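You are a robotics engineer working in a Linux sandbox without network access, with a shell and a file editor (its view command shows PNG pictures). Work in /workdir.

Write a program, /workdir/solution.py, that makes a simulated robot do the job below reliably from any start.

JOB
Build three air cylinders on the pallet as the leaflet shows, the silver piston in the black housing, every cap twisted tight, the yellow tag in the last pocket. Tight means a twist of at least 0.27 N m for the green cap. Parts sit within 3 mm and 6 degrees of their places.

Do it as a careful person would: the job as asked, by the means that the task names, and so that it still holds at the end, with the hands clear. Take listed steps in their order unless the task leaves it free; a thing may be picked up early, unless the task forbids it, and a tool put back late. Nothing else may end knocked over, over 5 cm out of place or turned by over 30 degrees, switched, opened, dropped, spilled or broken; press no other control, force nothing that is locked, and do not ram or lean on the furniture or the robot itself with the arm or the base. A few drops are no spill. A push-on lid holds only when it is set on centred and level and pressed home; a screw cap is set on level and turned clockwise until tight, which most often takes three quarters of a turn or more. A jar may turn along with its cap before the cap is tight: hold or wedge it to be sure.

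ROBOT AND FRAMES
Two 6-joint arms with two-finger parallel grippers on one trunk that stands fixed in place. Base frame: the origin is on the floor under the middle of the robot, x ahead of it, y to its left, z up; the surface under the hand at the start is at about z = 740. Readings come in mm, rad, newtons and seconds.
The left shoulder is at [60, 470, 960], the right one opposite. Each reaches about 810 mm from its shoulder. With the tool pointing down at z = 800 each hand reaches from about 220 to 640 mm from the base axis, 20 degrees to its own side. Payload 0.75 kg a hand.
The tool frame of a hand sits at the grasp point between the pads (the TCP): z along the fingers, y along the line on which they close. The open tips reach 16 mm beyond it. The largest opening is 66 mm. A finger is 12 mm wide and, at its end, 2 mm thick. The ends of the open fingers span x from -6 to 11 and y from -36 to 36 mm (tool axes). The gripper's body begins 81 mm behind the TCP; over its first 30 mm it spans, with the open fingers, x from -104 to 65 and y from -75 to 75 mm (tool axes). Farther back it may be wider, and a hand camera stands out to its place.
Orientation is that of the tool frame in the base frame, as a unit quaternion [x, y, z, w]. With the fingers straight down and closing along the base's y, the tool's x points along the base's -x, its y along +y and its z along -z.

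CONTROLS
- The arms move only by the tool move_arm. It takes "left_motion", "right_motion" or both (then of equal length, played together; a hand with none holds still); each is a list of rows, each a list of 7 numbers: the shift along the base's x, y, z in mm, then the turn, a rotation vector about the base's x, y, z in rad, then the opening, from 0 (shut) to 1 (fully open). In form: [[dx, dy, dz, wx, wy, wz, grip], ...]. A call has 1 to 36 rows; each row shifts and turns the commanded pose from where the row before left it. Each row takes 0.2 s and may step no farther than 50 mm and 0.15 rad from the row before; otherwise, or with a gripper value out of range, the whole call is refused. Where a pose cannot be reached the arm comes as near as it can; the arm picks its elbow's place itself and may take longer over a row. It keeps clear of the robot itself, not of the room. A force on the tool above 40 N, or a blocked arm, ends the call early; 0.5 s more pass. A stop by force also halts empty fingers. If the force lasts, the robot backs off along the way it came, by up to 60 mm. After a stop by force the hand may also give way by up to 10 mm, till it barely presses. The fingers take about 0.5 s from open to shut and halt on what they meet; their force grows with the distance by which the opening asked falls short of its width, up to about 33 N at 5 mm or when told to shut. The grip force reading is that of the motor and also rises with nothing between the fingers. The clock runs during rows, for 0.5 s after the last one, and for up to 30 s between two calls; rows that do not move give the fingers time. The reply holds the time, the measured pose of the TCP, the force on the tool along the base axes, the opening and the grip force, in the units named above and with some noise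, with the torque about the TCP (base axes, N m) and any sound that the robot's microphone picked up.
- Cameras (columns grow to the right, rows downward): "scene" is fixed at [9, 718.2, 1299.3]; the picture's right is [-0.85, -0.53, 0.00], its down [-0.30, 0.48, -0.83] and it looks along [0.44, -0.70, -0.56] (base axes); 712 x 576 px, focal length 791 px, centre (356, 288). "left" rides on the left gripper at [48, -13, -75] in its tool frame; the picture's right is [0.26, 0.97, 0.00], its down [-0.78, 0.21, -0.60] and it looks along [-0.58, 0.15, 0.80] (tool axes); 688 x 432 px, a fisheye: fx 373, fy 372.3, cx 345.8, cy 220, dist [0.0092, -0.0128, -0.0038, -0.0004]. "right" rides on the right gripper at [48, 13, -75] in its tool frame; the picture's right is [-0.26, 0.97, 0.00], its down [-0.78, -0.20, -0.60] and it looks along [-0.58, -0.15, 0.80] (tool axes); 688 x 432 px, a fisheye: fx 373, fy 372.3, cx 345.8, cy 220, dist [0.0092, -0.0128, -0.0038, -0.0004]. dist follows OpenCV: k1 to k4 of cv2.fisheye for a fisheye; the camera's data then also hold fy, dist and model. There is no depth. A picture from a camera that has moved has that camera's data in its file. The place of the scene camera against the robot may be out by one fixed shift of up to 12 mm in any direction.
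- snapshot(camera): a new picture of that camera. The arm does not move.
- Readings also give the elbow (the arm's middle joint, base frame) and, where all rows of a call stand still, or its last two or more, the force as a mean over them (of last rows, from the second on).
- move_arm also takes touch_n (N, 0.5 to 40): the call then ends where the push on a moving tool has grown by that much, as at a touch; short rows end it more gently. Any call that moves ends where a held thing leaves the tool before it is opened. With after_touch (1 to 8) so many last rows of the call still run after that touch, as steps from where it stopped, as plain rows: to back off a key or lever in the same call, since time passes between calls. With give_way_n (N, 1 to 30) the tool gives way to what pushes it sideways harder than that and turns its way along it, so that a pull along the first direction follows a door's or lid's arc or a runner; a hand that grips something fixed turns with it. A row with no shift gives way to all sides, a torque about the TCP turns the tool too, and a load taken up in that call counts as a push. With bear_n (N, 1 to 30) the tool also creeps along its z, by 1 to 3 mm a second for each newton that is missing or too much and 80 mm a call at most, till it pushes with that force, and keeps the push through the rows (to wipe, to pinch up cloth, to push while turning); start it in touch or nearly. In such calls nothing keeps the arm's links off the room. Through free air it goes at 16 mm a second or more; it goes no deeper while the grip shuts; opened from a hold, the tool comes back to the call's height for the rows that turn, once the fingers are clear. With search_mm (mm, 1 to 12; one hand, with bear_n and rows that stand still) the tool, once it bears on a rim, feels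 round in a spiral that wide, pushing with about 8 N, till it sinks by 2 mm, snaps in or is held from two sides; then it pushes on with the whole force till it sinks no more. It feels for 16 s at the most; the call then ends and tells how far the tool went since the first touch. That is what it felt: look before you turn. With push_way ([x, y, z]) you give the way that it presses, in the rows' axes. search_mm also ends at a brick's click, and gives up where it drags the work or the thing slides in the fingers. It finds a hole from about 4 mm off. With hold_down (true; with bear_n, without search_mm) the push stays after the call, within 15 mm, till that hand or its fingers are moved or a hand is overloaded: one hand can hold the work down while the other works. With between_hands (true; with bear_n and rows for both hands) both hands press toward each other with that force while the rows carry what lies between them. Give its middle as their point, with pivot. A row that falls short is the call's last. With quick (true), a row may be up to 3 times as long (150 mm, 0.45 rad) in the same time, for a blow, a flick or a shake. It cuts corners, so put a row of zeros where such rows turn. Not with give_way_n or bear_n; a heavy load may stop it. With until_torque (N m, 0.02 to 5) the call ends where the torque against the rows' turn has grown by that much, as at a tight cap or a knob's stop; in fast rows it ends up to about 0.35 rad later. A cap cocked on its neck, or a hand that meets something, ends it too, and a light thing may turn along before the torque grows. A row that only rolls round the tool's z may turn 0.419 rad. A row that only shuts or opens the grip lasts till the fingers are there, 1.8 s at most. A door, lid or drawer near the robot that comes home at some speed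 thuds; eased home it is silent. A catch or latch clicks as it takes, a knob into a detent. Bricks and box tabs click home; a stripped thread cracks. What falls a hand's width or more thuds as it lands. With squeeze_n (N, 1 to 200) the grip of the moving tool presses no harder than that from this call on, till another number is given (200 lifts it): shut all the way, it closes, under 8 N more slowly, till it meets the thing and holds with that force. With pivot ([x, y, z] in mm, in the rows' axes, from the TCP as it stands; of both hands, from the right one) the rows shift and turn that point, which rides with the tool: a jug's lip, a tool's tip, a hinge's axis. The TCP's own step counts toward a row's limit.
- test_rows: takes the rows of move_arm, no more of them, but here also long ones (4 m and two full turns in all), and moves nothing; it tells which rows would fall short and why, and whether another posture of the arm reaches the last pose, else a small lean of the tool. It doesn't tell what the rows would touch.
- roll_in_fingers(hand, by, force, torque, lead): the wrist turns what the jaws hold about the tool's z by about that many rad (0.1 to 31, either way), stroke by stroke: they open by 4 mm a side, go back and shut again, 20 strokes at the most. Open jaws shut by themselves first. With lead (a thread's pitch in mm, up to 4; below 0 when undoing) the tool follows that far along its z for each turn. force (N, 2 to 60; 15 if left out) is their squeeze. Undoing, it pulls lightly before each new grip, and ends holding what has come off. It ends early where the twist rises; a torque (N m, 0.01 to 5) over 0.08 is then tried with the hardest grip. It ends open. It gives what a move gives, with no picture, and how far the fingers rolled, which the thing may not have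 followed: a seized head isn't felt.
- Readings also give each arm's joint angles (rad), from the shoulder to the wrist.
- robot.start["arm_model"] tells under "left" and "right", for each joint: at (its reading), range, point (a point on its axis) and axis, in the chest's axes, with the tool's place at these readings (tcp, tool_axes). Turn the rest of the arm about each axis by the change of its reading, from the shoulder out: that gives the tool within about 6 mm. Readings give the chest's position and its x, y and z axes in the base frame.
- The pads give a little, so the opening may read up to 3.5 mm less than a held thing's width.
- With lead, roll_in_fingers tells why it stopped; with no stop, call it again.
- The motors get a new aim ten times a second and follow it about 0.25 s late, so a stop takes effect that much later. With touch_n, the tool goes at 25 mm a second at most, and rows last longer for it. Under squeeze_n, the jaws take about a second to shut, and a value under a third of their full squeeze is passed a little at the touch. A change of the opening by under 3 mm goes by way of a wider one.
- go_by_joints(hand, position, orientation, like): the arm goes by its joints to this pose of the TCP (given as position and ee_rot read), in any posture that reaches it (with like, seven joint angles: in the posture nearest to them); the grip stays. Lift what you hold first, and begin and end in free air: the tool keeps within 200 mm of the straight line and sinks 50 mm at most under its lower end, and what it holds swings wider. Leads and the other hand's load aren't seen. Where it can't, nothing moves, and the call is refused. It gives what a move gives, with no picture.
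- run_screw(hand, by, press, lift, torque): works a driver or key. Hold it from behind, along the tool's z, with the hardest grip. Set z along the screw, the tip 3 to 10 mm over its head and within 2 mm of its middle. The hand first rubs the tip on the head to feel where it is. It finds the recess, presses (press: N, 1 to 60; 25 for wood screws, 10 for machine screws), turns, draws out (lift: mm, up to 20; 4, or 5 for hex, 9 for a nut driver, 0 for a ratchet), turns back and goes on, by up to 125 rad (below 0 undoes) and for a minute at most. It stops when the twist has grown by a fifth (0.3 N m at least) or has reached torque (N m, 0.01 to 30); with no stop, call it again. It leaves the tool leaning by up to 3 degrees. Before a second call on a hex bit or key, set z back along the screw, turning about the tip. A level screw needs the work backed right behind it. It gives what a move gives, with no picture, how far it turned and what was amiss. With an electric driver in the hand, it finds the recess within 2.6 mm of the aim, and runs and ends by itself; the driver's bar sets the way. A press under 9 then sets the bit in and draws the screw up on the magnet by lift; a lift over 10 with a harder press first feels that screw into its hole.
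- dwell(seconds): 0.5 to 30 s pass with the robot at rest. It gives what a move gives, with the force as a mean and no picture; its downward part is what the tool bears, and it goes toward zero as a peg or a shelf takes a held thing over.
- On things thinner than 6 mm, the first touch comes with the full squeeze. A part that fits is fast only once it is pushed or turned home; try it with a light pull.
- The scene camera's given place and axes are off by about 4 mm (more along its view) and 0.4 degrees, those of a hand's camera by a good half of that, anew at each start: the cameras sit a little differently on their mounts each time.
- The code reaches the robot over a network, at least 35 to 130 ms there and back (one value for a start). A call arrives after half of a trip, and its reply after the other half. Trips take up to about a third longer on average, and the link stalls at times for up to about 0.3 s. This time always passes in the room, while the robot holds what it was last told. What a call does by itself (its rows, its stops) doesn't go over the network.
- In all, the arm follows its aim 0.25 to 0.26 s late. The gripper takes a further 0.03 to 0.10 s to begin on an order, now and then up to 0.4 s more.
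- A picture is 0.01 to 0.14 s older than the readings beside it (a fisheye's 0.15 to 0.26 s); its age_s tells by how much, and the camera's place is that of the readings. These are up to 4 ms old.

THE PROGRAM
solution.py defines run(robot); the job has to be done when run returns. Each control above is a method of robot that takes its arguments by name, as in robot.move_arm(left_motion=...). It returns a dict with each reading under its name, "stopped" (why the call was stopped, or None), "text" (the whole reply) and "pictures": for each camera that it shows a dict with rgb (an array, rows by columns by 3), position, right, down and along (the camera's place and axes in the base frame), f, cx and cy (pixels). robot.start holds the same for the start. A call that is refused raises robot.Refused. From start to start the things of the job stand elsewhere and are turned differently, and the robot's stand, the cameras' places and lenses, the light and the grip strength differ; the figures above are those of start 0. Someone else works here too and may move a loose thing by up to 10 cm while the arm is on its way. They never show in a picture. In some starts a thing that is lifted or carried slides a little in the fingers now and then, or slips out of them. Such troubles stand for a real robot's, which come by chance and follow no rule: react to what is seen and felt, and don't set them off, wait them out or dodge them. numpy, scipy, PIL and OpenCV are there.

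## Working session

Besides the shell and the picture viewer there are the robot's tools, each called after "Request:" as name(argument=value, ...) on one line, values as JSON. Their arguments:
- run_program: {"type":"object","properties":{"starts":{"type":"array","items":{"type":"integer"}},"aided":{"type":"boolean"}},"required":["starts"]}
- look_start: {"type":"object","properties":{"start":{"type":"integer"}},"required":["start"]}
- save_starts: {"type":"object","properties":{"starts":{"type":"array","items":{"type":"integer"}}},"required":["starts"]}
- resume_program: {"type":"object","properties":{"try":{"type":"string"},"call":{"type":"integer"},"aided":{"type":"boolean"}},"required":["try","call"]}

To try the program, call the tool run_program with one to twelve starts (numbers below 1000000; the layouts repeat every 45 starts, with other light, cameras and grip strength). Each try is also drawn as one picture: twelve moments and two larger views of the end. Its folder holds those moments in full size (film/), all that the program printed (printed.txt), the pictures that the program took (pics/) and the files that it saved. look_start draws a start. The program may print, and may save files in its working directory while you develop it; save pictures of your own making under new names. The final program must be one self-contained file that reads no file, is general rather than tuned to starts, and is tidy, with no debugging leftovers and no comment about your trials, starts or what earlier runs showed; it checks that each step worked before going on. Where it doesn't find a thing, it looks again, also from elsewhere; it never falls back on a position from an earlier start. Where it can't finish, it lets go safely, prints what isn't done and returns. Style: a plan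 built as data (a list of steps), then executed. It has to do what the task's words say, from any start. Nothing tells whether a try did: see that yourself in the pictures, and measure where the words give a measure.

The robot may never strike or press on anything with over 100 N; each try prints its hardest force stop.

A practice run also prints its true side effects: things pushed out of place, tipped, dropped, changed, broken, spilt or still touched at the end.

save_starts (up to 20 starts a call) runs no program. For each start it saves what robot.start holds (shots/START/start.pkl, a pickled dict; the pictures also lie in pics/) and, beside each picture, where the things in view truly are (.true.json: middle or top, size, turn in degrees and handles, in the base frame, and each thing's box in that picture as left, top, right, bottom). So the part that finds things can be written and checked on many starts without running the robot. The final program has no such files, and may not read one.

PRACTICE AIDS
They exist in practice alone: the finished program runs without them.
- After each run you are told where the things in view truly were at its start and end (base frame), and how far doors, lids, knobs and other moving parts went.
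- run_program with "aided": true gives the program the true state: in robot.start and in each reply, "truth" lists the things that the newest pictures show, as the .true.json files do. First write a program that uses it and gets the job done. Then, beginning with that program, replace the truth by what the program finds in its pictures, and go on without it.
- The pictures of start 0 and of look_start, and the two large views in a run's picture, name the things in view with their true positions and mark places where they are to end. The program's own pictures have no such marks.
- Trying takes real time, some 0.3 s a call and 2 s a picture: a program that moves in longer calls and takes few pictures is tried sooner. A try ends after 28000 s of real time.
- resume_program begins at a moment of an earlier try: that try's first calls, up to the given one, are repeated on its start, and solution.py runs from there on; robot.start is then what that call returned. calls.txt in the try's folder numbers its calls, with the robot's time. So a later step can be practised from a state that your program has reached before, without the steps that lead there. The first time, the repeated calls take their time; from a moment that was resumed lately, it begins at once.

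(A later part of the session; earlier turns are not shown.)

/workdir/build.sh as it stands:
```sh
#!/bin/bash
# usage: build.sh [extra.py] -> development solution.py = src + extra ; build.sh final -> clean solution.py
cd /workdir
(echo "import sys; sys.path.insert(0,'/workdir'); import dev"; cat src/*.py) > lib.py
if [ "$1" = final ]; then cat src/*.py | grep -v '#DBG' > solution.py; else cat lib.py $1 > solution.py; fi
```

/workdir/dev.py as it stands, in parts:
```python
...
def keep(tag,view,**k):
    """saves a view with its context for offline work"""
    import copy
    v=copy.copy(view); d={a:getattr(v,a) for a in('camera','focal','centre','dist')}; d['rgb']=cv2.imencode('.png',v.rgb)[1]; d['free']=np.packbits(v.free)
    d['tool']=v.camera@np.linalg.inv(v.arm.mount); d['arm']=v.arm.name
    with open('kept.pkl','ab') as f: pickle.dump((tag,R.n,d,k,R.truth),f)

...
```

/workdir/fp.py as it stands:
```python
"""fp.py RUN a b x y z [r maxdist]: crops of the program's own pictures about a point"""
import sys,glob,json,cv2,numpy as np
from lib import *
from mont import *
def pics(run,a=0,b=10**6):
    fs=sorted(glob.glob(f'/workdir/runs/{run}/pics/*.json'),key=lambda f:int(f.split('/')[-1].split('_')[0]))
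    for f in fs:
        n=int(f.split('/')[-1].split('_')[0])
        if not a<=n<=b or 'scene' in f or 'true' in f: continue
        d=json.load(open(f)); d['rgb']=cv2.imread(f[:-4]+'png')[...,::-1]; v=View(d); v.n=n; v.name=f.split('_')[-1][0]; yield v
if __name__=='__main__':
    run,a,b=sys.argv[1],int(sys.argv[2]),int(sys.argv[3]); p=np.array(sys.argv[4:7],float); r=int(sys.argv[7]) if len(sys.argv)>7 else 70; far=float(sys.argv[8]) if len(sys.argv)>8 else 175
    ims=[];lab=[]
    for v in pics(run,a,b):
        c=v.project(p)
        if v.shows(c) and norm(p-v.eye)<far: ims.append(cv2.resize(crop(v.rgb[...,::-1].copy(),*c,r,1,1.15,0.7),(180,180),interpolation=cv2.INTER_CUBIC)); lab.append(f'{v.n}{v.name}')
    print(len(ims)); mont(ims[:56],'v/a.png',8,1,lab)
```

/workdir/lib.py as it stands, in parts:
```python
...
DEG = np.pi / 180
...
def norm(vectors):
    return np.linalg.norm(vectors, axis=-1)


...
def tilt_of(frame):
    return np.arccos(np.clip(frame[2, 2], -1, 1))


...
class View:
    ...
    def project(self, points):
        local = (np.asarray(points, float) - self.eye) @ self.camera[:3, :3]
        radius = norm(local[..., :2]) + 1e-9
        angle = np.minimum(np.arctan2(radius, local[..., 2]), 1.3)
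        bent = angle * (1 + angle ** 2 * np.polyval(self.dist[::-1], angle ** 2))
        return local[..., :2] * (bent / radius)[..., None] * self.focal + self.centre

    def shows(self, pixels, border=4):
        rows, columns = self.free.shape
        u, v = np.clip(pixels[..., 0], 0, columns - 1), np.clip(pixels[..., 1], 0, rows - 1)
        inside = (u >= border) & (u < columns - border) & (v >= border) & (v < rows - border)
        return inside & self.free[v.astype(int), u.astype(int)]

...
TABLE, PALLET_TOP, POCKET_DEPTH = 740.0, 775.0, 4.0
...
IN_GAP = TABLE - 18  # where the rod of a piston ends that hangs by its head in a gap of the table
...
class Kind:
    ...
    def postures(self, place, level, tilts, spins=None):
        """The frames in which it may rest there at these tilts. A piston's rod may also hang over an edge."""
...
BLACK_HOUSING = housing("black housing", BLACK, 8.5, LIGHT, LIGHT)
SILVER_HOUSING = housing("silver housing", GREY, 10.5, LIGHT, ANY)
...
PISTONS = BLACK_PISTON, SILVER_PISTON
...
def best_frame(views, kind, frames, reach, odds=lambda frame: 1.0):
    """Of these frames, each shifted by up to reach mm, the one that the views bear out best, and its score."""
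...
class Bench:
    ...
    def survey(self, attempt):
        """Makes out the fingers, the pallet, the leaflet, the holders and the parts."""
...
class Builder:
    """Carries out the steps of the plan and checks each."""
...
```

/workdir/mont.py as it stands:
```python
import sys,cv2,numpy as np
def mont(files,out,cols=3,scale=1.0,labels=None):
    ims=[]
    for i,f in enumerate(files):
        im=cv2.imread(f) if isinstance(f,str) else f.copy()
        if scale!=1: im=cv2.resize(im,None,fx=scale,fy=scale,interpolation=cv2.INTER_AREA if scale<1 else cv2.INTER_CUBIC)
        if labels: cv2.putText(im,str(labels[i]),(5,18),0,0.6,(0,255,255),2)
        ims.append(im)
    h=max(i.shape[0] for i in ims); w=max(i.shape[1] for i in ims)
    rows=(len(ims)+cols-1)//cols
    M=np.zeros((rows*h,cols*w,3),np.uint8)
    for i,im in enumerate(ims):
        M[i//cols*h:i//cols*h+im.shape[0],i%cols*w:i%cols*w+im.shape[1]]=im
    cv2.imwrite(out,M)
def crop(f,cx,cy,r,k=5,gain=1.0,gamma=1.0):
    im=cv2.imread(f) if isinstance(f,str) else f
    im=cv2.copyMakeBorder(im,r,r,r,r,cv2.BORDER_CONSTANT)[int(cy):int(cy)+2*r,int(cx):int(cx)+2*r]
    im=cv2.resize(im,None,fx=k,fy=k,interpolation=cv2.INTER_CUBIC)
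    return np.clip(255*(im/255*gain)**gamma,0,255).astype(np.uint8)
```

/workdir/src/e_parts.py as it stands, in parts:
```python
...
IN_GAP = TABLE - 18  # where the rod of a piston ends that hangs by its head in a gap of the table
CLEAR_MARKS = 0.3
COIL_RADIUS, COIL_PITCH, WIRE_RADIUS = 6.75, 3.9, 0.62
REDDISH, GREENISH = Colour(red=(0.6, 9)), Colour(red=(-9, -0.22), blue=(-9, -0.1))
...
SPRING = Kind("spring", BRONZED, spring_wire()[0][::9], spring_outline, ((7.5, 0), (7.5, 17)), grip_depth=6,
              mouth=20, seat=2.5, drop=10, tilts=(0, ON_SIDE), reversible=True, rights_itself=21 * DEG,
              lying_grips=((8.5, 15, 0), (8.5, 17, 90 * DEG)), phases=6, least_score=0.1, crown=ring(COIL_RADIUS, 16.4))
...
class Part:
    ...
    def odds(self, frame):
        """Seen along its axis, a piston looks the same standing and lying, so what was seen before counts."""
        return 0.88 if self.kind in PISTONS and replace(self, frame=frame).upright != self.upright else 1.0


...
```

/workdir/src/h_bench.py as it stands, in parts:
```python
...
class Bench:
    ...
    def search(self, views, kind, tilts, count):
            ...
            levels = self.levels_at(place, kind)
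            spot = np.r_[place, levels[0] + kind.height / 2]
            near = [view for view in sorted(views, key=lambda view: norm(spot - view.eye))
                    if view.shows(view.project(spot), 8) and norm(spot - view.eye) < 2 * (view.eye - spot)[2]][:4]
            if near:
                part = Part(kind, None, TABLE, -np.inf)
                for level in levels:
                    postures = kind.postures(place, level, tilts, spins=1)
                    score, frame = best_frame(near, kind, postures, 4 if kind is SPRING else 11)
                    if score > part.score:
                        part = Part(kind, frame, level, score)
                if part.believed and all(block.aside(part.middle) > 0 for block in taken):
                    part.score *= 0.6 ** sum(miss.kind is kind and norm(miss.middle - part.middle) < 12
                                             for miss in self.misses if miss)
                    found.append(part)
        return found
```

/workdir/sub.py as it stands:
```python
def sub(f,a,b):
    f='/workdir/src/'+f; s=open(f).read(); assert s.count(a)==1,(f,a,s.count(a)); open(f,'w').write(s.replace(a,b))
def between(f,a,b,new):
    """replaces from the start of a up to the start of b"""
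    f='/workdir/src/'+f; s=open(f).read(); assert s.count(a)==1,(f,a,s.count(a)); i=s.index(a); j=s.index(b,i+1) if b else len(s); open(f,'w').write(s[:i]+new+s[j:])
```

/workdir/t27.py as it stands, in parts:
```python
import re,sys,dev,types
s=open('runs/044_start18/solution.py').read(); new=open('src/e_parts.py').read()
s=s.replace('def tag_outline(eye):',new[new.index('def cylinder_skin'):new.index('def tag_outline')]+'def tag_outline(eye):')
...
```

```bash
cd /workdir && rm -f replay.txt && cat > t51.py <<'E'
from lib import *
import sys,os
os.chdir('/tmp')
for run in sys.argv[1:]:
    dev.R=R=dev.Rec(None,(run,60),save=False)
    b=Builder(R).bench
    np_=b.note_parts; keep=[]
    def note(views,kinds): keep[:]=views; np_(views,list(PISTONS)+[BLACK_HOUSING,SILVER_HOUSING])
    b.note_parts=note; b.survey(0)
    for p in [p for p in b.loose if p.kind in PISTONS and p.level==TABLE]:
        spot=p.middle
        near=[v for v in sorted(keep[:10],key=lambda v:norm(spot-v.eye)) if v.shows(v.project(spot),8) and norm(spot-v.eye)<2*(v.eye-spot)[2]][:4]
        s=[best_frame(near,p.kind,p.kind.postures(spot,l,p.kind.tilts,spins=1),11)[0] for l in(TABLE,IN_GAP)]
        print(run,p.kind.name,round(tilt_of(p.frame)/DEG),'%.2f %.2f'%tuple(s),'<<<'*(s[1]>s[0]),flush=True)
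E
(python t51.py 047_start26 047_start27 047_start29 047_start31 047_start32 050_start0 > /tmp/o1 2>&1 & python t51.py 047_start33 047_start35 047_start36 047_start37 047_start38 050_start34 > /tmp/o2 2>&1; wait); cat /tmp/o1 /tmp/o2
```

```text
Traceback (most recent call last):
  File "/workdir/t51.py", line 14, in <module>
    print(run,p.kind.name,round(tilt_of(p.frame)/DEG),'%.2f %.2f'%tuple(s),'<<<'*(s[1]>s[0]),flush=True)
                                                                           ~~~~~^^~~~~~~~~~~
TypeError: can't multiply sequence by non-int of type 'numpy.bool'
Traceback (most recent call last):
  File "/workdir/t51.py", line 14, in <module>
    print(run,p.kind.name,round(tilt_of(p.frame)/DEG),'%.2f %.2f'%tuple(s),'<<<'*(s[1]>s[0]),flush=True)
                                                                           ~~~~~^^~~~~~~~~~~
TypeError: can't multiply sequence by non-int of type 'numpy.bool'
```

```bash
cd /workdir && sed -i "s/'<<<'\*(s\[1\]>s\[0\])/'<<<'*int(s[1]>s[0])/" t51.py; (python t51.py 047_start26 047_start27 047_start29 047_start31 047_start32 050_start0 > /tmp/o1 2>&1 & python t51.py 047_start33 047_start35 047_start36 047_start37 047_start38 050_start34 > /tmp/o2 2>&1; wait); cat /tmp/o1 /tmp/o2
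```

```text
047_start26 black piston 0 0.90 0.85 
047_start26 black piston 0 0.85 0.78 
047_start26 silver piston 0 0.50 0.39 
047_start27 black piston 0 0.87 0.73 
047_start27 black piston 0 0.84 0.81 
047_start29 black piston 0 0.90 0.86 
047_start29 black piston 0 0.88 0.86 
047_start29 silver piston 0 0.38 0.33 
047_start31 black piston 0 0.87 0.84 
047_start31 silver piston 0 0.34 0.31 
047_start32 black piston 0 0.89 0.80 
047_start32 black piston 0 0.83 0.79 
047_start32 silver piston 0 0.55 0.38 
050_start0 black piston 0 0.88 0.84 
050_start0 black piston 124 0.80 0.65 
047_start33 black piston 0 0.88 0.72 
047_start33 black piston 0 0.75 0.75 <<<
047_start33 silver piston 0 0.42 0.29 
047_start35 black piston 0 0.89 0.74 
047_start35 silver piston 0 0.42 0.39 
047_start36 black piston 0 0.87 0.85 
047_start36 silver piston 0 0.53 0.47 
047_start37 black piston 0 0.88 0.82 
047_start37 silver piston 0 0.39 0.32 
047_start38 black piston 124 0.84 0.51 
047_start38 silver piston 0 0.36 0.30 
050_start34 black piston 124 0.85 0.57 
050_start34 silver piston 0 0.35 0.34 
```

```bash
cd /workdir && cat > e.py <<'E'
from sub import *
sub('e_parts.py','''CLEAR_MARKS = 0.3
''','''UNLIKELY = 0.88  # the weight of a posture that has to fit clearly better than the others to be believed
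CLEAR_MARKS = 0.3
''')
sub('e_parts.py','return 0.88 if','return UNLIKELY if')
sub('h_bench.py','''4 if kind is SPRING else 11)
''','''4 if kind is SPRING else 11)
                    score *= UNLIKELY if level == IN_GAP else 1
''')
E
python e.py; ./build.sh final; grep -nE "dev\.|DBG|\.rgb" solution.py | head; awk 'length>120' solution.py; python -c "import solution; print('ok')"; python -m pyflakes solution.py 2>&1 | head; cp solution.py final_v3.py; rm -rf src_bak53; cp -r src src_bak53; diff final_v2.py solution.py; head -30 solution.py
```

```text
ok
python3.13: No module named pyflakes
810a811,812
> IN_GAP = TABLE - 18  # where the rod of a piston ends that hangs by its head in a gap of the table
> UNLIKELY = 0.88  # the weight of a posture that has to fit clearly better than the others to be believed
958c960
<         for tilt, spin in itertools.product(tilts, self.spins[:spins]):
---
>         for tilt, spin in itertools.product([UPTURNED] if level == IN_GAP else tilts, self.spins[:spins]):
984a987
> PISTONS = BLACK_PISTON, SILVER_PISTON
1018a1022,1026
>     def overhangs(self):
>         """Whether it reaches down past the edge of what bears it."""
>         return carry(self.frame, self.kind.rims)[:, 2].min() < max(self.level, TABLE) - 2.5 and not self.upright
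> 
>     @property
1021a1030,1033
>     def odds(self, frame):
>         """Seen along its axis, a piston looks the same standing and lying, so what was seen before counts."""
>         return UNLIKELY if self.kind in PISTONS and replace(self, frame=frame).upright != self.upright else 1.0
> 
1063c1075
< def best_frame(views, kind, frames, reach):
---
> def best_frame(views, kind, frames, reach, odds=lambda frame: 1.0):
1080,1081c1092,1094
<         if total.max() / weight > best[0]:
<             best = total.max() / weight, shifted(frame, shifts[np.argmax(total)])
---
>         score = odds(frame) * total.max() / weight
>         if score > best[0]:
>             best = score, shifted(frame, shifts[np.argmax(total)])
1162a1176
> UNDER_TABLE = Block(np.zeros(2), TABLE - 6, radius=2000.0)
1289a1304,1307
>     @property
>     def screens(self):
>         return [*self.holders, self.pallet_block, UNDER_TABLE]
> 
1372c1390
<         view.screens = self.holders + [self.pallet_block]
---
>         view.screens = self.screens
1514c1532
<             view.screens = self.holders + [self.pallet_block]
---
>             view.screens = self.screens
1557c1575,1578
<         """The heights on which a part near this place may rest. What seemed a cylinder may be a cap on a housing."""
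---
>         """The heights on which a part near this place may rest.
> 
>         What was missed there as a cylinder may be a cap on a housing, and a piston may hang with its rod in a gap.
>         """
1560,1561c1581,1583
<         housings = [miss.level + HOUSING_HEIGHT for miss in self.misses
<                     if miss and miss.kind is CYLINDER and norm(miss.middle[:2] - place) < RADIUS]
---
>         missed = [miss for miss in self.misses if miss and norm(miss.middle[:2] - place) < RADIUS]
>         housings = [miss.level + HOUSING_HEIGHT for miss in missed if miss.kind is CYLINDER and kind is CAP]
>         gaps = [IN_GAP for miss in missed if miss.kind is kind and kind in PISTONS and miss.level <= TABLE]
1563c1585
<                 + [PEG_TOP if kind is CAP else HOLDER_TOP] * int(off_holder < 4) + housings[-1:] * (kind is CAP))
---
>                 + [PEG_TOP if kind is CAP else HOLDER_TOP] * int(off_holder < 4) + housings[-1:] + gaps[:1])
1589a1612
>                     score *= UNLIKELY if level == IN_GAP else 1
1815c1838,1841
<         """Rights the part or, where there is no room to take it steeply enough, lays it down elsewhere."""
---
>         """Rights the part or, where there is no room to take it steeply enough, lays it down elsewhere.
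> 
>         A piston whose rod hangs over an edge is taken by its head.
>         """
1816a1843
>         grips = [grip for grip in kind.lying_grips if grip[1] == 2 * kind.radius or not self.part.overhangs]
1818c1845
<             self.lying_grasps(self.part.frame, self.part.level, LYING_LEANS, kind.lying_grips)))
---
>             self.lying_grasps(self.part.frame, self.part.level, LYING_LEANS, grips)))
1822c1849
<                       for pick in picks if pick.width == kind.width]
---
>                       for pick in picks if pick.width == kind.width or not self.part.lying]
1910c1937
<             score, frame = best_frame([view], kind, frames, reach)
---
>             score, frame = best_frame([view], kind, frames, reach, part.odds)
1964c1991,1992
<         path = arm.sink(point, target[2] - 3.5 * part.lying)
---
>         to_its_bed = part.lying or part.level == IN_GAP
>         path = arm.sink(point, target[2] - 3.5 * to_its_bed)
1967c1995
<         if not part.lying and abs(carry(arm.tool, point) - target)[2] > (1.3 if part.kind is CAP else 2.5):
---
>         if not to_its_bed and abs(carry(arm.tool, point) - target)[2] > (1.3 if part.kind is CAP else 2.5):
"""Builds three air cylinders and sets the data tag on the pallet, in the leaflet's order.

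Lengths are in mm and angles in rad. A pose is a 4 x 4 matrix in the base frame.
"""
import collections
import copy
import functools
import itertools
from dataclasses import dataclass, replace

import cv2
import numpy as np
from scipy import ndimage
from scipy.spatial import ConvexHull
from scipy.spatial.transform import Rotation

# ---------------------------------------------------------------------------- geometry

DEG = np.pi / 180
UP = np.array([0.0, 0.0, 1.0])


def turn(vector):
    return Rotation.from_rotvec(np.array(vector, float)).as_matrix()


def turn_of(matrix):
    return Rotation.from_matrix(matrix).as_rotvec()
```

Request:
run_program(starts=[1028,1029,1030,1031,1032,1033,1034,1035,1036,1037,1038,1039])

```text
start 1028: the program ran to its end; ended at 986 s after 627 calls; force stops 0; side effects: none; picture: runs/054_start1028/film.png
truly, at the start (base frame, mm): assembly pallet middle [503.0, 33.0, 757.0], turned 179.0 degrees; red housing middle [593.0, -76.0, 752.0], turned 97.0 degrees; black piston middle [502.0, -208.0, 747.0], turned -173.0 degrees; bronze spring middle [375.0, -213.0, 748.0], turned 173.0 degrees; black housing middle [353.0, -35.0, 752.0], turned 172.0 degrees; silver piston middle [458.0, -203.0, 750.0], turned -117.0 degrees; bronze spring middle [351.0, -149.0, 762.0], turned 65.0 degrees; silver housing middle [337.0, 51.0, 752.0], turned -166.0 degrees; black piston middle [417.0, -128.0, 764.0], turned 160.0 degrees; bronze spring middle [570.0, -191.0, 748.0], turned 47.0 degrees; yellow data tag middle [311.0, 136.0, 749.0], turned -53.0 degrees; green cap middle [401.0, 168.0, 765.0], turned -81.0 degrees; green cap middle [472.0, 180.0, 765.0], turned -81.0 degrees; green cap middle [543.0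, 191.0, 765.0], turned -81.0 degrees; piston holder middle [440.0, -145.0, 750.0], turned -90.0 degrees; cap holder middle [472.0, 180.0, 752.0], turned -81.0 degrees
truly, at the end (base frame, mm): assembly pallet middle [502.0, 33.0, 757.0], turned 179.0 degrees; red housing middle [562.0, -3.0, 783.0], turned 37.0 degrees; bronze spring middle [443.0, -2.0, 786.0], turned -125.0 degrees; black housing middle [443.0, -2.0, 783.0], turned 140.0 degrees; silver piston middle [443.0, -1.0, 784.0], turned 179.0 degrees; silver housing middle [443.0, 68.0, 783.0], turned -135.0 degrees; yellow data tag middle [562.0, 67.0, 780.0], turned -113.0 degrees; green cap middle [562.0, -3.0, 796.0], turned 156.0 degrees; green cap middle [443.0, 68.0, 796.0], turned -134.0 degrees; green cap middle [443.0, -2.0, 796.0], turned 138.0 degrees; piston holder middle [440.0, -145.0, 750.0], turned -90.0 degrees; cap holder middle [472.0, 180.0, 752.0], turned -81.0 degrees
fit the spring (back right pocket): the spring is no longer under the hand

start 1029: the program ran to its end; ended at 1116 s after 740 calls; force stops 0; side effects: none; picture: runs/054_start1029/film.png
truly, at the start (base frame, mm): assembly pallet middle [433.0, 33.0, 757.0], turned -88.0 degrees; red housing middle [304.0, -64.0, 752.0], turned 23.0 degrees; black piston middle [362.0, -108.0, 750.0], turned 57.0 degrees; bronze spring middle [567.0, 76.0, 748.0], turned 114.0 degrees; black housing middle [558.0, -43.0, 752.0], turned 174.0 degrees; silver piston middle [506.0, -103.0, 750.0], turned -106.0 degrees; bronze spring middle [392.0, -215.0, 748.0], turned -110.0 degrees; silver housing middle [238.0, 12.0, 752.0], turned -56.0 degrees; black piston middle [550.0, 21.0, 750.0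], turned 23.0 degrees; bronze spring middle [343.0, 90.0, 748.0], turned -86.0 degrees; yellow data tag middle [248.0, 131.0, 749.0], turned -103.0 degrees; green cap middle [340.0, 190.0, 765.0], turned -96.0 degrees; green cap middle [412.0, 183.0, 765.0], turned -96.0 degrees; green cap middle [483.0, 176.0, 765.0], turned -96.0 degrees; piston holder middle [390.0, -145.0, 750.0], turned -90.0 degrees; cap holder middle [412.0, 183.0, 752.0], turned -96.0 degrees
truly, at the end (base frame, mm): assembly pallet middle [433.0, 32.0, 757.0], turned -88.0 degrees; red housing middle [466.0, 92.0, 783.0], turned -141.0 degrees; black piston middle [466.0, 92.0, 784.0], turned -137.0 degrees; black housing middle [470.0, -26.0, 783.0], turned -142.0 degrees; bronze spring middle [470.0, -26.0, 786.0], turned 70.0 degrees; silver housing middle [399.0, -28.0, 783.0], turned 35.0 degrees; bronze spring middle [465.0, 91.0, 786.0], turned 177.0 degrees; yellow data tag middle [397.0, 91.0, 780.0], turned -104.0 degrees; green cap middle [466.0, 92.0, 796.0], turned -22.0 degrees; green cap middle [399.0, -28.0, 796.0], turned 20.0 degrees; green cap middle [470.0, -26.0, 796.0], turned 96.0 degrees; piston holder middle [390.0, -145.0, 750.0], turned -90.0 degrees; red t-shirt middle [483.0, 368.0, 764.0]; cap holder middle [412.0, 183.0, 752.0], turned -96.0 degrees; leaflet middle [722.0, 36.0, 873.0], turned -84.0 degrees
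the cap turns but does not take; trying again

start 1030: the program ran to its end; ended at 1102 s after 727 calls; force stops 0; side effects: none; picture: runs/054_start1030/film.png
truly, at the start (base frame, mm): assembly pallet middle [451.0, 43.0, 757.0], turned -89.0 degrees; red housing middle [336.0, 89.0, 752.0], turned -177.0 degrees; black piston middle [552.0, -139.0, 750.0], turned -94.0 degrees; bronze spring middle [474.0, -128.0, 748.0], turned -113.0 degrees; black housing middle [328.0, 7.0, 752.0], turned 124.0 degrees; silver piston middle [564.0, -20.0, 750.0], turned 138.0 degrees; bronze spring middle [573.0, 145.0, 748.0], turned -43.0 degrees; silver housing middle [238.0, 152.0, 752.0], turned -64.0 degrees; black piston middle [569.0, 53.0, 750.0], turned -117.0 degrees; bronze spring middle [464.0, -162.0, 748.0], turned 21.0 degrees; yellow data tag middle [254.0, 247.0, 749.0], turned -107.0 degrees; green cap middle [347.0, 234.0, 765.0], turned -105.0 degrees; green cap middle [417.0, 215.0, 765.0], turned -105.0 degrees; green cap middle [486.0, 196.0, 765.0], turned -105.0 degrees; cap holder middle [417.0, 215.0, 752.0], turned -105.0 degrees; piston holder middle [390.0, -95.0, 750.0], turned -90.0 degrees
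truly, at the end (base frame, mm): assembly pallet middle [450.0, 43.0, 757.0], turned -88.0 degrees; red housing middle [483.0, 104.0, 783.0], turned 49.0 degrees; black piston middle [418.0, -17.0, 784.0], turned -96.0 degrees; bronze spring middle [417.0, -17.0, 786.0], turned -10.0 degrees; black housing middle [488.0, -15.0, 783.0], turned 175.0 degrees; silver piston middle [488.0, -15.0, 784.0], turned 168.0 degrees; bronze spring middle [482.0, 103.0, 786.0], turned 108.0 degrees; silver housing middle [417.0, -17.0, 783.0], turned 114.0 degrees; black piston middle [482.0, 104.0, 784.0], turned -109.0 degrees; yellow data tag middle [412.0, 101.0, 780.0], turned -91.0 degrees; green cap middle [417.0, -17.0, 796.0], turned -6.0 degrees; green cap middle [488.0, -15.0, 796.0], turned 166.0 degrees; green cap middle [483.0, 104.0, 796.0], turned -84.0 degrees; cap holder middle [417.0, 215.0, 752.0], turned -105.0 degrees; piston holder middle [390.0, -95.0, 750.0], turned -90.0 degrees; red t-shirt middle [483.0, 418.0, 764.0]
the cap turns but does not take; trying again

start 1031: the program ran to its end; ended at 941 s after 645 calls; force stops 0; side effects: none; picture: runs/054_start1031/film.png
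truly, at the start (base frame, mm): assembly pallet middle [480.0, 63.0, 757.0], turned -91.0 degrees; red housing middle [620.0, 48.0, 752.0], turned 133.0 degrees; black piston middle [348.0, 86.0, 750.0], turned -70.0 degrees; bronze spring middle [369.0, 17.0, 748.0], turned 159.0 degrees; black housing middle [310.0, 28.0, 752.0], turned -83.0 degrees; silver piston middle [376.0, 165.0, 750.0], turned -109.0 degrees; bronze spring middle [597.0, 176.0, 748.0], turned 34.0 degrees; silver housing middle [278.0, 141.0, 752.0], turned -77.0 degrees; black piston middle [408.0, -102.0, 764.0], turned -77.0 degrees; bronze spring middle [353.0, -162.0, 748.0], turned -8.0 degrees; yellow data tag middle [292.0, 261.0, 749.0], turned -99.0 degrees; green cap middle [382.0, 241.0, 765.0], turned -76.0 degrees; green cap middle [451.0, 259.0, 765.0], turned -76.0 degrees; green cap middle [521.0, 276.0, 765.0], turned -76.0 degrees; piston holder middle [414.0, -98.0, 750.0], turned -94.0 degrees; cap holder middle [451.0, 259.0, 752.0], turned -76.0 degrees
truly, at the end (base frame, mm): assembly pallet middle [480.0, 64.0, 757.0], turned -91.0 degrees; red housing middle [517.0, 123.0, 783.0], turned -151.0 degrees; black housing middle [514.0, 5.0, 783.0], turned 141.0 degrees; silver housing middle [444.0, 5.0, 783.0], turned -135.0 degrees; bronze spring middle [444.0, 5.0, 786.0], turned -51.0 degrees; yellow data tag middle [447.0, 125.0, 780.0], turned -99.0 degrees; green cap middle [514.0, 5.0, 796.0], turned -103.0 degrees; green cap middle [517.0, 123.0, 796.0], turned -166.0 degrees; green cap middle [444.0, 5.0, 796.0], turned 105.0 degrees; piston holder middle [414.0, -98.0, 750.0], turned -94.0 degrees; cap holder middle [451.0, 258.0, 752.0], turned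 -76.0 degrees; red t-shirt middle [533.0, 418.0, 764.0]
the cap turns but does not take; trying again

start 1032: the program ran to its end; ended at 1243 s after 837 calls; force stops 0; side effects: none; picture: runs/054_start1032/film.png
truly, at the start (base frame, mm): assembly pallet middle [443.0, -74.0, 757.0], turned 85.0 degrees; red housing middle [427.0, 150.0, 752.0], turned -96.0 degrees; black piston middle [470.0, -234.0, 750.0], turned 166.0 degrees; bronze spring middle [563.0, -84.0, 748.0], turned 107.0 degrees; black housing middle [302.0, -187.0, 752.0], turned 132.0 degrees; silver piston middle [370.0, -308.0, 750.0], turned 33.0 degrees; bronze spring middle [401.0, -263.0, 762.0], turned 49.0 degrees; silver housing middle [560.0, 9.0, 752.0], turned -69.0 degrees; black piston middle [566.0, -190.0, 750.0], turned 117.0 degrees; bronze spring middle [558.0, -126.0, 748.0], turned 144.0 degrees; yellow data tag middle [244.0, -77.0, 749.0], turned -27.0 degrees; green cap middle [340.0, 66.0, 765.0], turned -90.0 degrees; green cap middle [412.0, 67.0, 765.0], turned -90.0 degrees; green cap middle [484.0, 67.0, 765.0], turned -90.0 degrees; cap holder middle [412.0, 67.0, 752.0], turned -90.0 degrees; red t-shirt middle [483.0, 268.0, 764.0]
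truly, at the end (base frame, mm): assembly pallet middle [443.0, -73.0, 757.0], turned 85.0 degrees; red housing middle [402.0, -130.0, 783.0], turned 127.0 degrees; black housing middle [414.0, -11.0, 783.0], turned -62.0 degrees; silver housing middle [483.0, -16.0, 783.0], turned -97.0 degrees; yellow data tag middle [474.0, -135.0, 780.0], turned -27.0 degrees; green cap middle [402.0, -130.0, 796.0], turned 127.0 degrees; green cap middle [414.0, -11.0, 796.0], turned 160.0 degrees; green cap middle [483.0, -16.0, 796.0], turned -128.0 degrees; cap holder middle [412.0, 67.0, 752.0], turned -90.0 degrees; red t-shirt middle [483.0, 268.0, 764.0]; piston holder middle [429.0, -274.0, 750.0], turned -89.0 degrees
the cap turns but does not take; trying again
the cap turns but does not take; trying again
the cap turns but does not take; trying again

start 1033: the program ran to its end; ended at 710 s after 380 calls; force stops 0; side effects: none; picture: runs/054_start1033/film.png
truly, at the start (base frame, mm): assembly pallet middle [427.0, 10.0, 757.0], turned -88.0 degrees; red housing middle [321.0, -11.0, 752.0], turned -93.0 degrees; black piston middle [404.0, -205.0, 750.0], turned 105.0 degrees; bronze spring middle [561.0, 10.0, 748.0], turned 153.0 degrees; black housing middle [237.0, 9.0, 752.0], turned -120.0 degrees; silver piston middle [463.0, -86.0, 746.0], turned 134.0 degrees; bronze spring middle [425.0, -176.0, 747.0], turned -2.0 degrees; silver housing middle [261.0, 133.0, 752.0], turned -115.0 degrees; black piston middle [520.0, -73.0, 750.0], turned -146.0 degrees; bronze spring middle [556.0, -189.0, 748.0], turned 7.0 degrees; yellow data tag middle [278.0, 198.0, 749.0], turned -89.0 degrees; green cap middle [398.0, 144.0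, 765.0], turned -88.0 degrees; green cap middle [470.0, 146.0, 765.0], turned -88.0 degrees; green cap middle [542.0, 149.0, 765.0], turned -88.0 degrees; piston holder middle [362.0, -130.0, 750.0], turned -90.0 degrees; cap holder middle [470.0, 146.0, 752.0], turned -88.0 degrees
truly, at the end (base frame, mm): assembly pallet middle [430.0, 14.0, 757.0], turned -85.0 degrees; red housing middle [460.0, 75.0, 783.0], turned 120.0 degrees; black piston middle [461.0, 75.0, 784.0], turned 47.0 degrees; bronze spring middle [561.0, 10.0, 748.0], turned 153.0 degrees; black housing middle [470.0, -42.0, 783.0], turned 49.0 degrees; silver piston middle [434.0, -76.0, 746.0], turned -50.0 degrees; bronze spring middle [425.0, -176.0, 747.0], turned -2.0 degrees; silver housing middle [400.0, -49.0, 783.0], turned -9.0 degrees; black piston middle [520.0, -73.0, 750.0], turned -146.0 degrees; bronze spring middle [556.0, -189.0, 748.0], turned 7.0 degrees; yellow data tag middle [278.0, 198.0, 749.0], turned -89.0 degrees; green cap middle [398.0, 144.0, 765.0], turned -88.0 degrees; green cap middle [470.0, 146.0, 765.0], turned -88.0 degrees; green cap middle [542.0, 149.0, 765.0], turned -88.0 degrees; piston holder middle [362.0, -130.0, 750.0], turned -90.0 degrees; cap holder middle [470.0, 146.0, 752.0], turned -88.0 degrees
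fit the silver piston (back right pocket): no silver piston could be taken where one had been seen
fit the silver piston (back right pocket): no silver piston could be taken where one had been seen
fit the silver piston (back right pocket): no silver piston could be taken where one had been seen
fit the silver piston (back right pocket): no silver piston could be taken where one had been seen
fit the silver piston (back right pocket): no silver piston could be taken where one had been seen
fit the silver piston (back right pocket): no silver piston could be taken where one had been seen
fit the silver piston (back right pocket): no silver piston could be taken where one had been seen
fit the silver piston (back right pocket): no silver piston could be taken where one had been seen
not done: fit the silver piston (back right pocket)
not done: fit the black piston (front right pocket)
not done: fit the spring (back left pocket)
not done: fit the spring (back right pocket)
not done: fit the spring (front right pocket)
not done: fit the green cap (back left pocket)
not done: tighten the cylinder (back left pocket)
not done: fit the green cap (back right pocket)
not done: tighten the cylinder (back right pocket)
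not done: fit the green cap (front right pocket)
not done: tighten the cylinder (front right pocket)
not done: fit the yellow tag (front left pocket)

start 1034: the program ran to its end; ended at 1130 s after 799 calls; force stops 0; side effects: none; picture: runs/054_start1034/film.png
truly, at the start (base frame, mm): assembly pallet middle [380.0, 60.0, 757.0], turned -90.0 degrees; red housing middle [237.0, -7.0, 752.0], turned -77.0 degrees; black piston middle [463.0, -155.0, 747.0], turned 7.0 degrees; bronze spring middle [474.0, 67.0, 748.0], turned -138.0 degrees; black housing middle [503.0, -11.0, 752.0], turned 157.0 degrees; silver piston middle [391.0, -59.0, 750.0], turned 9.0 degrees; bronze spring middle [509.0, 99.0, 748.0], turned -98.0 degrees; silver housing middle [264.0, 123.0, 752.0], turned -97.0 degrees; black piston middle [336.0, -154.0, 750.0], turned 98.0 degrees; bronze spring middle [507.0, -94.0, 748.0], turned 54.0 degrees; yellow data tag middle [497.0, 206.0, 749.0], turned 11.0 degrees; green cap middle [214.0, 216.0, 765.0], turned -75.0 degrees; green cap middle [283.0, 234.0, 765.0], turned -75.0 degrees; green cap middle [353.0, 253.0, 765.0], turned -75.0 degrees; piston holder middle [340.0, -95.0, 750.0], turned -90.0 degrees; cap holder middle [283.0, 234.0, 752.0], turned -75.0 degrees
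truly, at the end (base frame, mm): assembly pallet middle [380.0, 60.0, 757.0], turned -90.0 degrees; red housing middle [414.0, 120.0, 783.0], turned -82.0 degrees; black housing middle [415.0, 1.0, 783.0], turned 170.0 degrees; silver housing middle [345.0, -1.0, 783.0], turned -97.0 degrees; yellow data tag middle [344.0, 118.0, 780.0], turned 11.0 degrees; green cap middle [345.0, -1.0, 796.0], turned -96.0 degrees; green cap middle [415.0, 1.0, 796.0], turned 36.0 degrees; green cap middle [414.0, 120.0, 796.0], turned 144.0 degrees; piston holder middle [340.0, -95.0, 750.0], turned -90.0 degrees; cap holder middle [283.0, 235.0, 752.0], turned -75.0 degrees; red t-shirt middle [433.0, 418.0, 764.0]; leaflet middle [670.0, 90.0, 873.0], turned -94.0 degrees
fit the spring (back left pocket): the spring is no longer under the hand
fit the spring (back right pocket): no spring could be taken where one had been seen
the cap turns but does not take; trying again
the cap turns but does not take; trying again
the right hand does not hold the cylinder; trying again

start 1035: the program ran to its end; ended at 944 s after 638 calls; force stops 0; side effects: none; picture: runs/054_start1035/film.png
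truly, at the start (base frame, mm): assembly pallet middle [409.0, 147.0, 757.0], turned -174.0 degrees; red housing middle [250.0, 102.0, 752.0], turned -1.0 degrees; black piston middle [398.0, -125.0, 744.0], turned -157.0 degrees; bronze spring middle [274.0, -1.0, 748.0], turned 20.0 degrees; black housing middle [208.0, 31.0, 752.0], turned -128.0 degrees; silver piston middle [364.0, -82.0, 764.0], turned -18.0 degrees; bronze spring middle [276.0, 161.0, 748.0], turned 18.0 degrees; silver housing middle [481.0, 17.0, 752.0], turned -8.0 degrees; black piston middle [245.0, 205.0, 750.0], turned -169.0 degrees; bronze spring middle [334.0, 22.0, 748.0], turned -30.0 degrees; yellow data tag middle [235.0, 280.0, 749.0], turned -121.0 degrees; green cap middle [353.0, 301.0, 765.0], turned -98.0 degrees; green cap middle [424.0, 290.0, 765.0], turned -98.0 degrees; green cap middle [496.0, 280.0, 765.0], turned -98.0 degrees; piston holder middle [310.0, -60.0, 750.0], turned -91.0 degrees; red t-shirt middle [433.0, 468.0, 764.0]
truly, at the end (base frame, mm): assembly pallet middle [409.0, 146.0, 757.0], turned -174.0 degrees; red housing middle [472.0, 117.0, 783.0], turned 43.0 degrees; black piston middle [346.0, 175.0, 784.0], turned -115.0 degrees; black housing middle [354.0, 104.0, 783.0], turned -129.0 degrees; silver piston middle [354.0, 104.0, 784.0], turned 39.0 degrees; bronze spring middle [345.0, 177.0, 786.0], turned 19.0 degrees; silver housing middle [347.0, 175.0, 783.0], turned 98.0 degrees; bronze spring middle [354.0, 104.0, 786.0], turned -28.0 degrees; yellow data tag middle [463.0, 188.0, 780.0], turned -122.0 degrees; green cap middle [354.0, 104.0, 796.0], turned -129.0 degrees; green cap middle [472.0, 117.0, 796.0], turned -77.0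 degrees; green cap middle [347.0, 175.0, 796.0], turned 98.0 degrees; piston holder middle [310.0, -60.0, 750.0], turned -91.0 degrees; red t-shirt middle [433.0, 468.0, 764.0]; cap holder middle [424.0, 290.0, 752.0], turned -98.0 degrees; leaflet middle [644.0, 110.0, 873.0], turned -90.0 degrees

start 1036: the program ran to its end; ended at 1086 s after 731 calls; force stops 0; side effects: none; picture: runs/054_start1036/film.png
truly, at the start (base frame, mm): assembly pallet middle [416.0, -98.0, 757.0], turned -89.0 degrees; red housing middle [306.0, -75.0, 752.0], turned -101.0 degrees; black piston middle [449.0, -309.0, 747.0], turned -158.0 degrees; bronze spring middle [573.0, -164.0, 748.0], turned -54.0 degrees; black housing middle [296.0, -149.0, 752.0], turned -62.0 degrees; silver piston middle [574.0, -229.0, 750.0], turned -107.0 degrees; bronze spring middle [494.0, -205.0, 747.0], turned 14.0 degrees; silver housing middle [532.0, -75.0, 752.0], turned -64.0 degrees; black piston middle [302.0, -13.0, 750.0], turned 55.0 degrees; bronze spring middle [357.0, -302.0, 748.0], turned -97.0 degrees; yellow data tag middle [250.0, 68.0, 749.0], turned -61.0 degrees; green cap middle [386.0, 121.0, 765.0], turned -121.0 degrees; green cap middle [447.0, 85.0, 765.0], turned -121.0 degrees; green cap middle [509.0, 48.0, 765.0], turned -121.0 degrees; cap holder middle [447.0, 85.0, 752.0], turned -121.0 degrees; piston holder middle [392.0, -260.0, 750.0], turned -82.0 degrees
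truly, at the end (base frame, mm): assembly pallet middle [415.0, -99.0, 757.0], turned -90.0 degrees; red housing middle [450.0, -38.0, 783.0], turned 64.0 degrees; black piston middle [381.0, -158.0, 784.0], turned 137.0 degrees; black housing middle [450.0, -158.0, 783.0], turned 41.0 degrees; silver housing middle [381.0, -158.0, 783.0], turned 40.0 degrees; yellow data tag middle [379.0, -39.0, 780.0], turned -61.0 degrees; green cap middle [450.0, -38.0, 796.0], turned 64.0 degrees; green cap middle [450.0, -158.0, 796.0], turned 141.0 degrees; green cap middle [381.0, -158.0, 796.0], turned -79.0 degrees; cap holder middle [447.0, 85.0, 752.0], turned -121.0 degrees; piston holder middle [392.0, -260.0, 750.0], turned -82.0 degrees; red t-shirt middle [483.0, 268.0, 764.0]; leaflet middle [732.0, -73.0, 873.0], turned -88.0 degrees
fit the spring (back left pocket): the spring is no longer under the hand
fit the spring (back left pocket): no spring could be taken where one had been seen
the cap turns but does not take; trying again

start 1037: the program ran to its end; ended at 1171 s after 758 calls; force stops 0; side effects: none; picture: runs/054_start1037/film.png
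truly, at the start (base frame, mm): assembly pallet middle [425.0, 19.0, 757.0], turned -18.0 degrees; red housing middle [264.0, 2.0, 752.0], turned -120.0 degrees; black piston middle [277.0, -186.0, 750.0], turned 125.0 degrees; bronze spring middle [305.0, -137.0, 762.0], turned -84.0 degrees; black housing middle [243.0, -71.0, 752.0], turned -82.0 degrees; silver piston middle [324.0, -106.0, 750.0], turned 20.0 degrees; bronze spring middle [457.0, -198.0, 748.0], turned -18.0 degrees; silver housing middle [409.0, 240.0, 752.0], turned 172.0 degrees; black piston middle [266.0, 108.0, 750.0], turned -23.0 degrees; bronze spring middle [273.0, 69.0, 748.0], turned 26.0 degrees; yellow data tag middle [204.0, 130.0, 749.0], turned -96.0 degrees; green cap middle [323.0, 158.0, 765.0], turned -91.0 degrees; green cap middle [395.0, 157.0, 765.0], turned -91.0 degrees; green cap middle [467.0, 155.0, 765.0], turned -91.0 degrees; piston holder middle [340.0, -145.0, 750.0], turned -90.0 degrees; cap holder middle [395.0, 157.0, 752.0], turned -91.0 degrees
truly, at the end (base frame, mm): assembly pallet middle [425.0, 19.0, 757.0], turned -18.0 degrees; red housing middle [380.0, 70.0, 783.0], turned -124.0 degrees; black housing middle [493.0, 33.0, 783.0], turned -23.0 degrees; silver housing middle [472.0, -33.0, 783.0], turned 81.0 degrees; black piston middle [381.0, 70.0, 784.0], turned -24.0 degrees; yellow data tag middle [359.0, 4.0, 780.0], turned -52.0 degrees; green cap middle [472.0, -33.0, 796.0], turned 68.0 degrees; green cap middle [493.0, 33.0, 796.0], turned -29.0 degrees; green cap middle [380.0, 70.0, 796.0], turned -123.0 degrees; piston holder middle [340.0, -145.0, 750.0], turned -90.0 degrees; cap holder middle [395.0, 157.0, 752.0], turned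 -91.0 degrees; red t-shirt middle [433.0, 368.0, 764.0]; leaflet middle [687.0, 52.0, 873.0], turned -95.0 degrees
fit the black housing (back right pocket): no black housing could be taken where one had been seen
the cap turns but does not take; trying again
the cap turns but does not take; trying again

start 1038: the program ran to its end; ended at 1728 s after 1175 calls; force stops 0; side effects: none; picture: runs/054_start1038/film.png
truly, at the start (base frame, mm): assembly pallet middle [421.0, -45.0, 757.0], turned -86.0 degrees; red housing middle [435.0, 192.0, 752.0], turned 164.0 degrees; black piston middle [320.0, -123.0, 750.0], turned -121.0 degrees; bronze spring middle [536.0, -201.0, 748.0], turned -22.0 degrees; black housing middle [257.0, -130.0, 752.0], turned -91.0 degrees; silver piston middle [492.0, -259.0, 750.0], turned -138.0 degrees; bronze spring middle [518.0, 13.0, 748.0], turned -26.0 degrees; silver housing middle [274.0, -51.0, 752.0], turned 124.0 degrees; black piston middle [447.0, -202.0, 764.0], turned 53.0 degrees; bronze spring middle [542.0, -62.0, 748.0], turned -1.0 degrees; yellow data tag middle [244.0, 49.0, 749.0], turned -125.0 degrees; green cap middle [359.0, 100.0, 765.0], turned -93.0 degrees; green cap middle [431.0, 96.0, 765.0], turned -93.0 degrees; green cap middle [503.0, 93.0, 765.0], turned -93.0 degrees; piston holder middle [374.0, -209.0, 750.0], turned -96.0 degrees; cap holder middle [431.0, 96.0, 752.0], turned -93.0 degrees
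truly, at the end (base frame, mm): assembly pallet middle [422.0, -45.0, 757.0], turned -84.0 degrees; red housing middle [451.0, 16.0, 783.0], turned 58.0 degrees; black piston middle [451.0, 16.0, 784.0], turned 91.0 degrees; bronze spring middle [449.0, 17.0, 786.0], turned 54.0 degrees; black housing middle [462.0, -102.0, 783.0], turned -93.0 degrees; silver piston middle [462.0, -102.0, 784.0], turned 75.0 degrees; bronze spring middle [395.0, -107.0, 786.0], turned -3.0 degrees; silver housing middle [393.0, -109.0, 783.0], turned 79.0 degrees; black piston middle [394.0, -108.0, 784.0], turned 12.0 degrees; bronze spring middle [462.0, -102.0, 786.0], turned 55.0 degrees; yellow data tag middle [381.0, 11.0, 780.0], turned -125.0 degrees; green cap middle [451.0, 16.0, 796.0], turned 178.0 degrees; green cap middle [462.0, -102.0, 796.0], turned 61.0 degrees; green cap middle [393.0, -109.0, 796.0], turned 178.0 degrees; piston holder middle [374.0, -209.0, 750.0], turned -96.0 degrees; cap holder middle [431.0, 97.0, 752.0], turned -93.0 degrees
fit the silver housing (front right pocket): no silver housing could be taken where one had been seen
the cap turns but does not take; trying again
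the cap turns but does not take; trying again
the cap turns but does not take; trying again
the cap turns but does not take; trying again
the cap is not to be seen; trying again
the cap is not to be seen; trying again
the cap is not to be seen; trying again
the cap is not to be seen; trying again
the cap is not to be seen; trying again
the cap is not to be seen; trying again
tighten the cylinder (front right pocket): the cap is not to be seen
tighten the cylinder (front right pocket): no cylinder could be taken where one had been seen
tighten the cylinder (front right pocket): it has fallen apart
the cap turns but does not take; trying again

start 1039: the program ran to its end; ended at 1122 s after 743 calls; force stops 0; side effects: none; picture: runs/054_start1039/film.png
truly, at the start (base frame, mm): assembly pallet middle [407.0, 161.0, 757.0], turned -80.0 degrees; red housing middle [215.0, 119.0, 752.0], turned -78.0 degrees; black piston middle [210.0, 5.0, 764.0], turned -90.0 degrees; bronze spring middle [380.0, -39.0, 748.0], turned -32.0 degrees; black housing middle [288.0, 102.0, 752.0], turned 83.0 degrees; silver piston middle [473.0, -59.0, 746.0], turned 173.0 degrees; bronze spring middle [270.0, 225.0, 748.0], turned -178.0 degrees; silver housing middle [221.0, 225.0, 752.0], turned -97.0 degrees; black piston middle [296.0, -53.0, 747.0], turned -14.0 degrees; bronze spring middle [516.0, -25.0, 748.0], turned 105.0 degrees; yellow data tag middle [230.0, 352.0, 749.0], turned -104.0 degrees; green cap middle [308.0, 314.0, 765.0], turned -77.0 degrees; green cap middle [378.0, 330.0, 765.0], turned -77.0 degrees; green cap middle [448.0, 346.0, 765.0], turned -77.0 degrees; piston holder middle [340.0, 5.0, 750.0], turned -90.0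 degrees; cap holder middle [378.0, 330.0, 752.0], turned -77.0 degrees
truly, at the end (base frame, mm): assembly pallet middle [406.0, 162.0, 757.0], turned -79.0 degrees; red housing middle [428.0, 226.0, 783.0], turned -80.0 degrees; black piston middle [428.0, 227.0, 784.0], turned -94.0 degrees; bronze spring middle [450.0, 110.0, 786.0], turned -33.0 degrees; black housing middle [451.0, 110.0, 783.0], turned 128.0 degrees; silver housing middle [384.0, 96.0, 783.0], turned -100.0 degrees; yellow data tag middle [360.0, 214.0, 780.0], turned -104.0 degrees; green cap middle [384.0, 96.0, 796.0], turned 141.0 degrees; green cap middle [451.0, 110.0, 796.0], turned -113.0 degrees; green cap middle [428.0, 226.0, 796.0], turned 166.0 degrees; piston holder middle [340.0, 5.0, 750.0], turned -90.0 degrees; red t-shirt middle [433.0, 518.0, 764.0]; cap holder middle [378.0, 330.0, 752.0], turned -77.0 degrees; leaflet middle [671.0, 173.0, 873.0], turned -93.0 degrees
fit the silver piston (back right pocket): no silver piston could be taken where one had been seen
the cap turns but does not take; trying again
```

```bash
cd /workdir; python fp.py 054_start1033 100 500 448 -82 746 100 200
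```

```text
22
```

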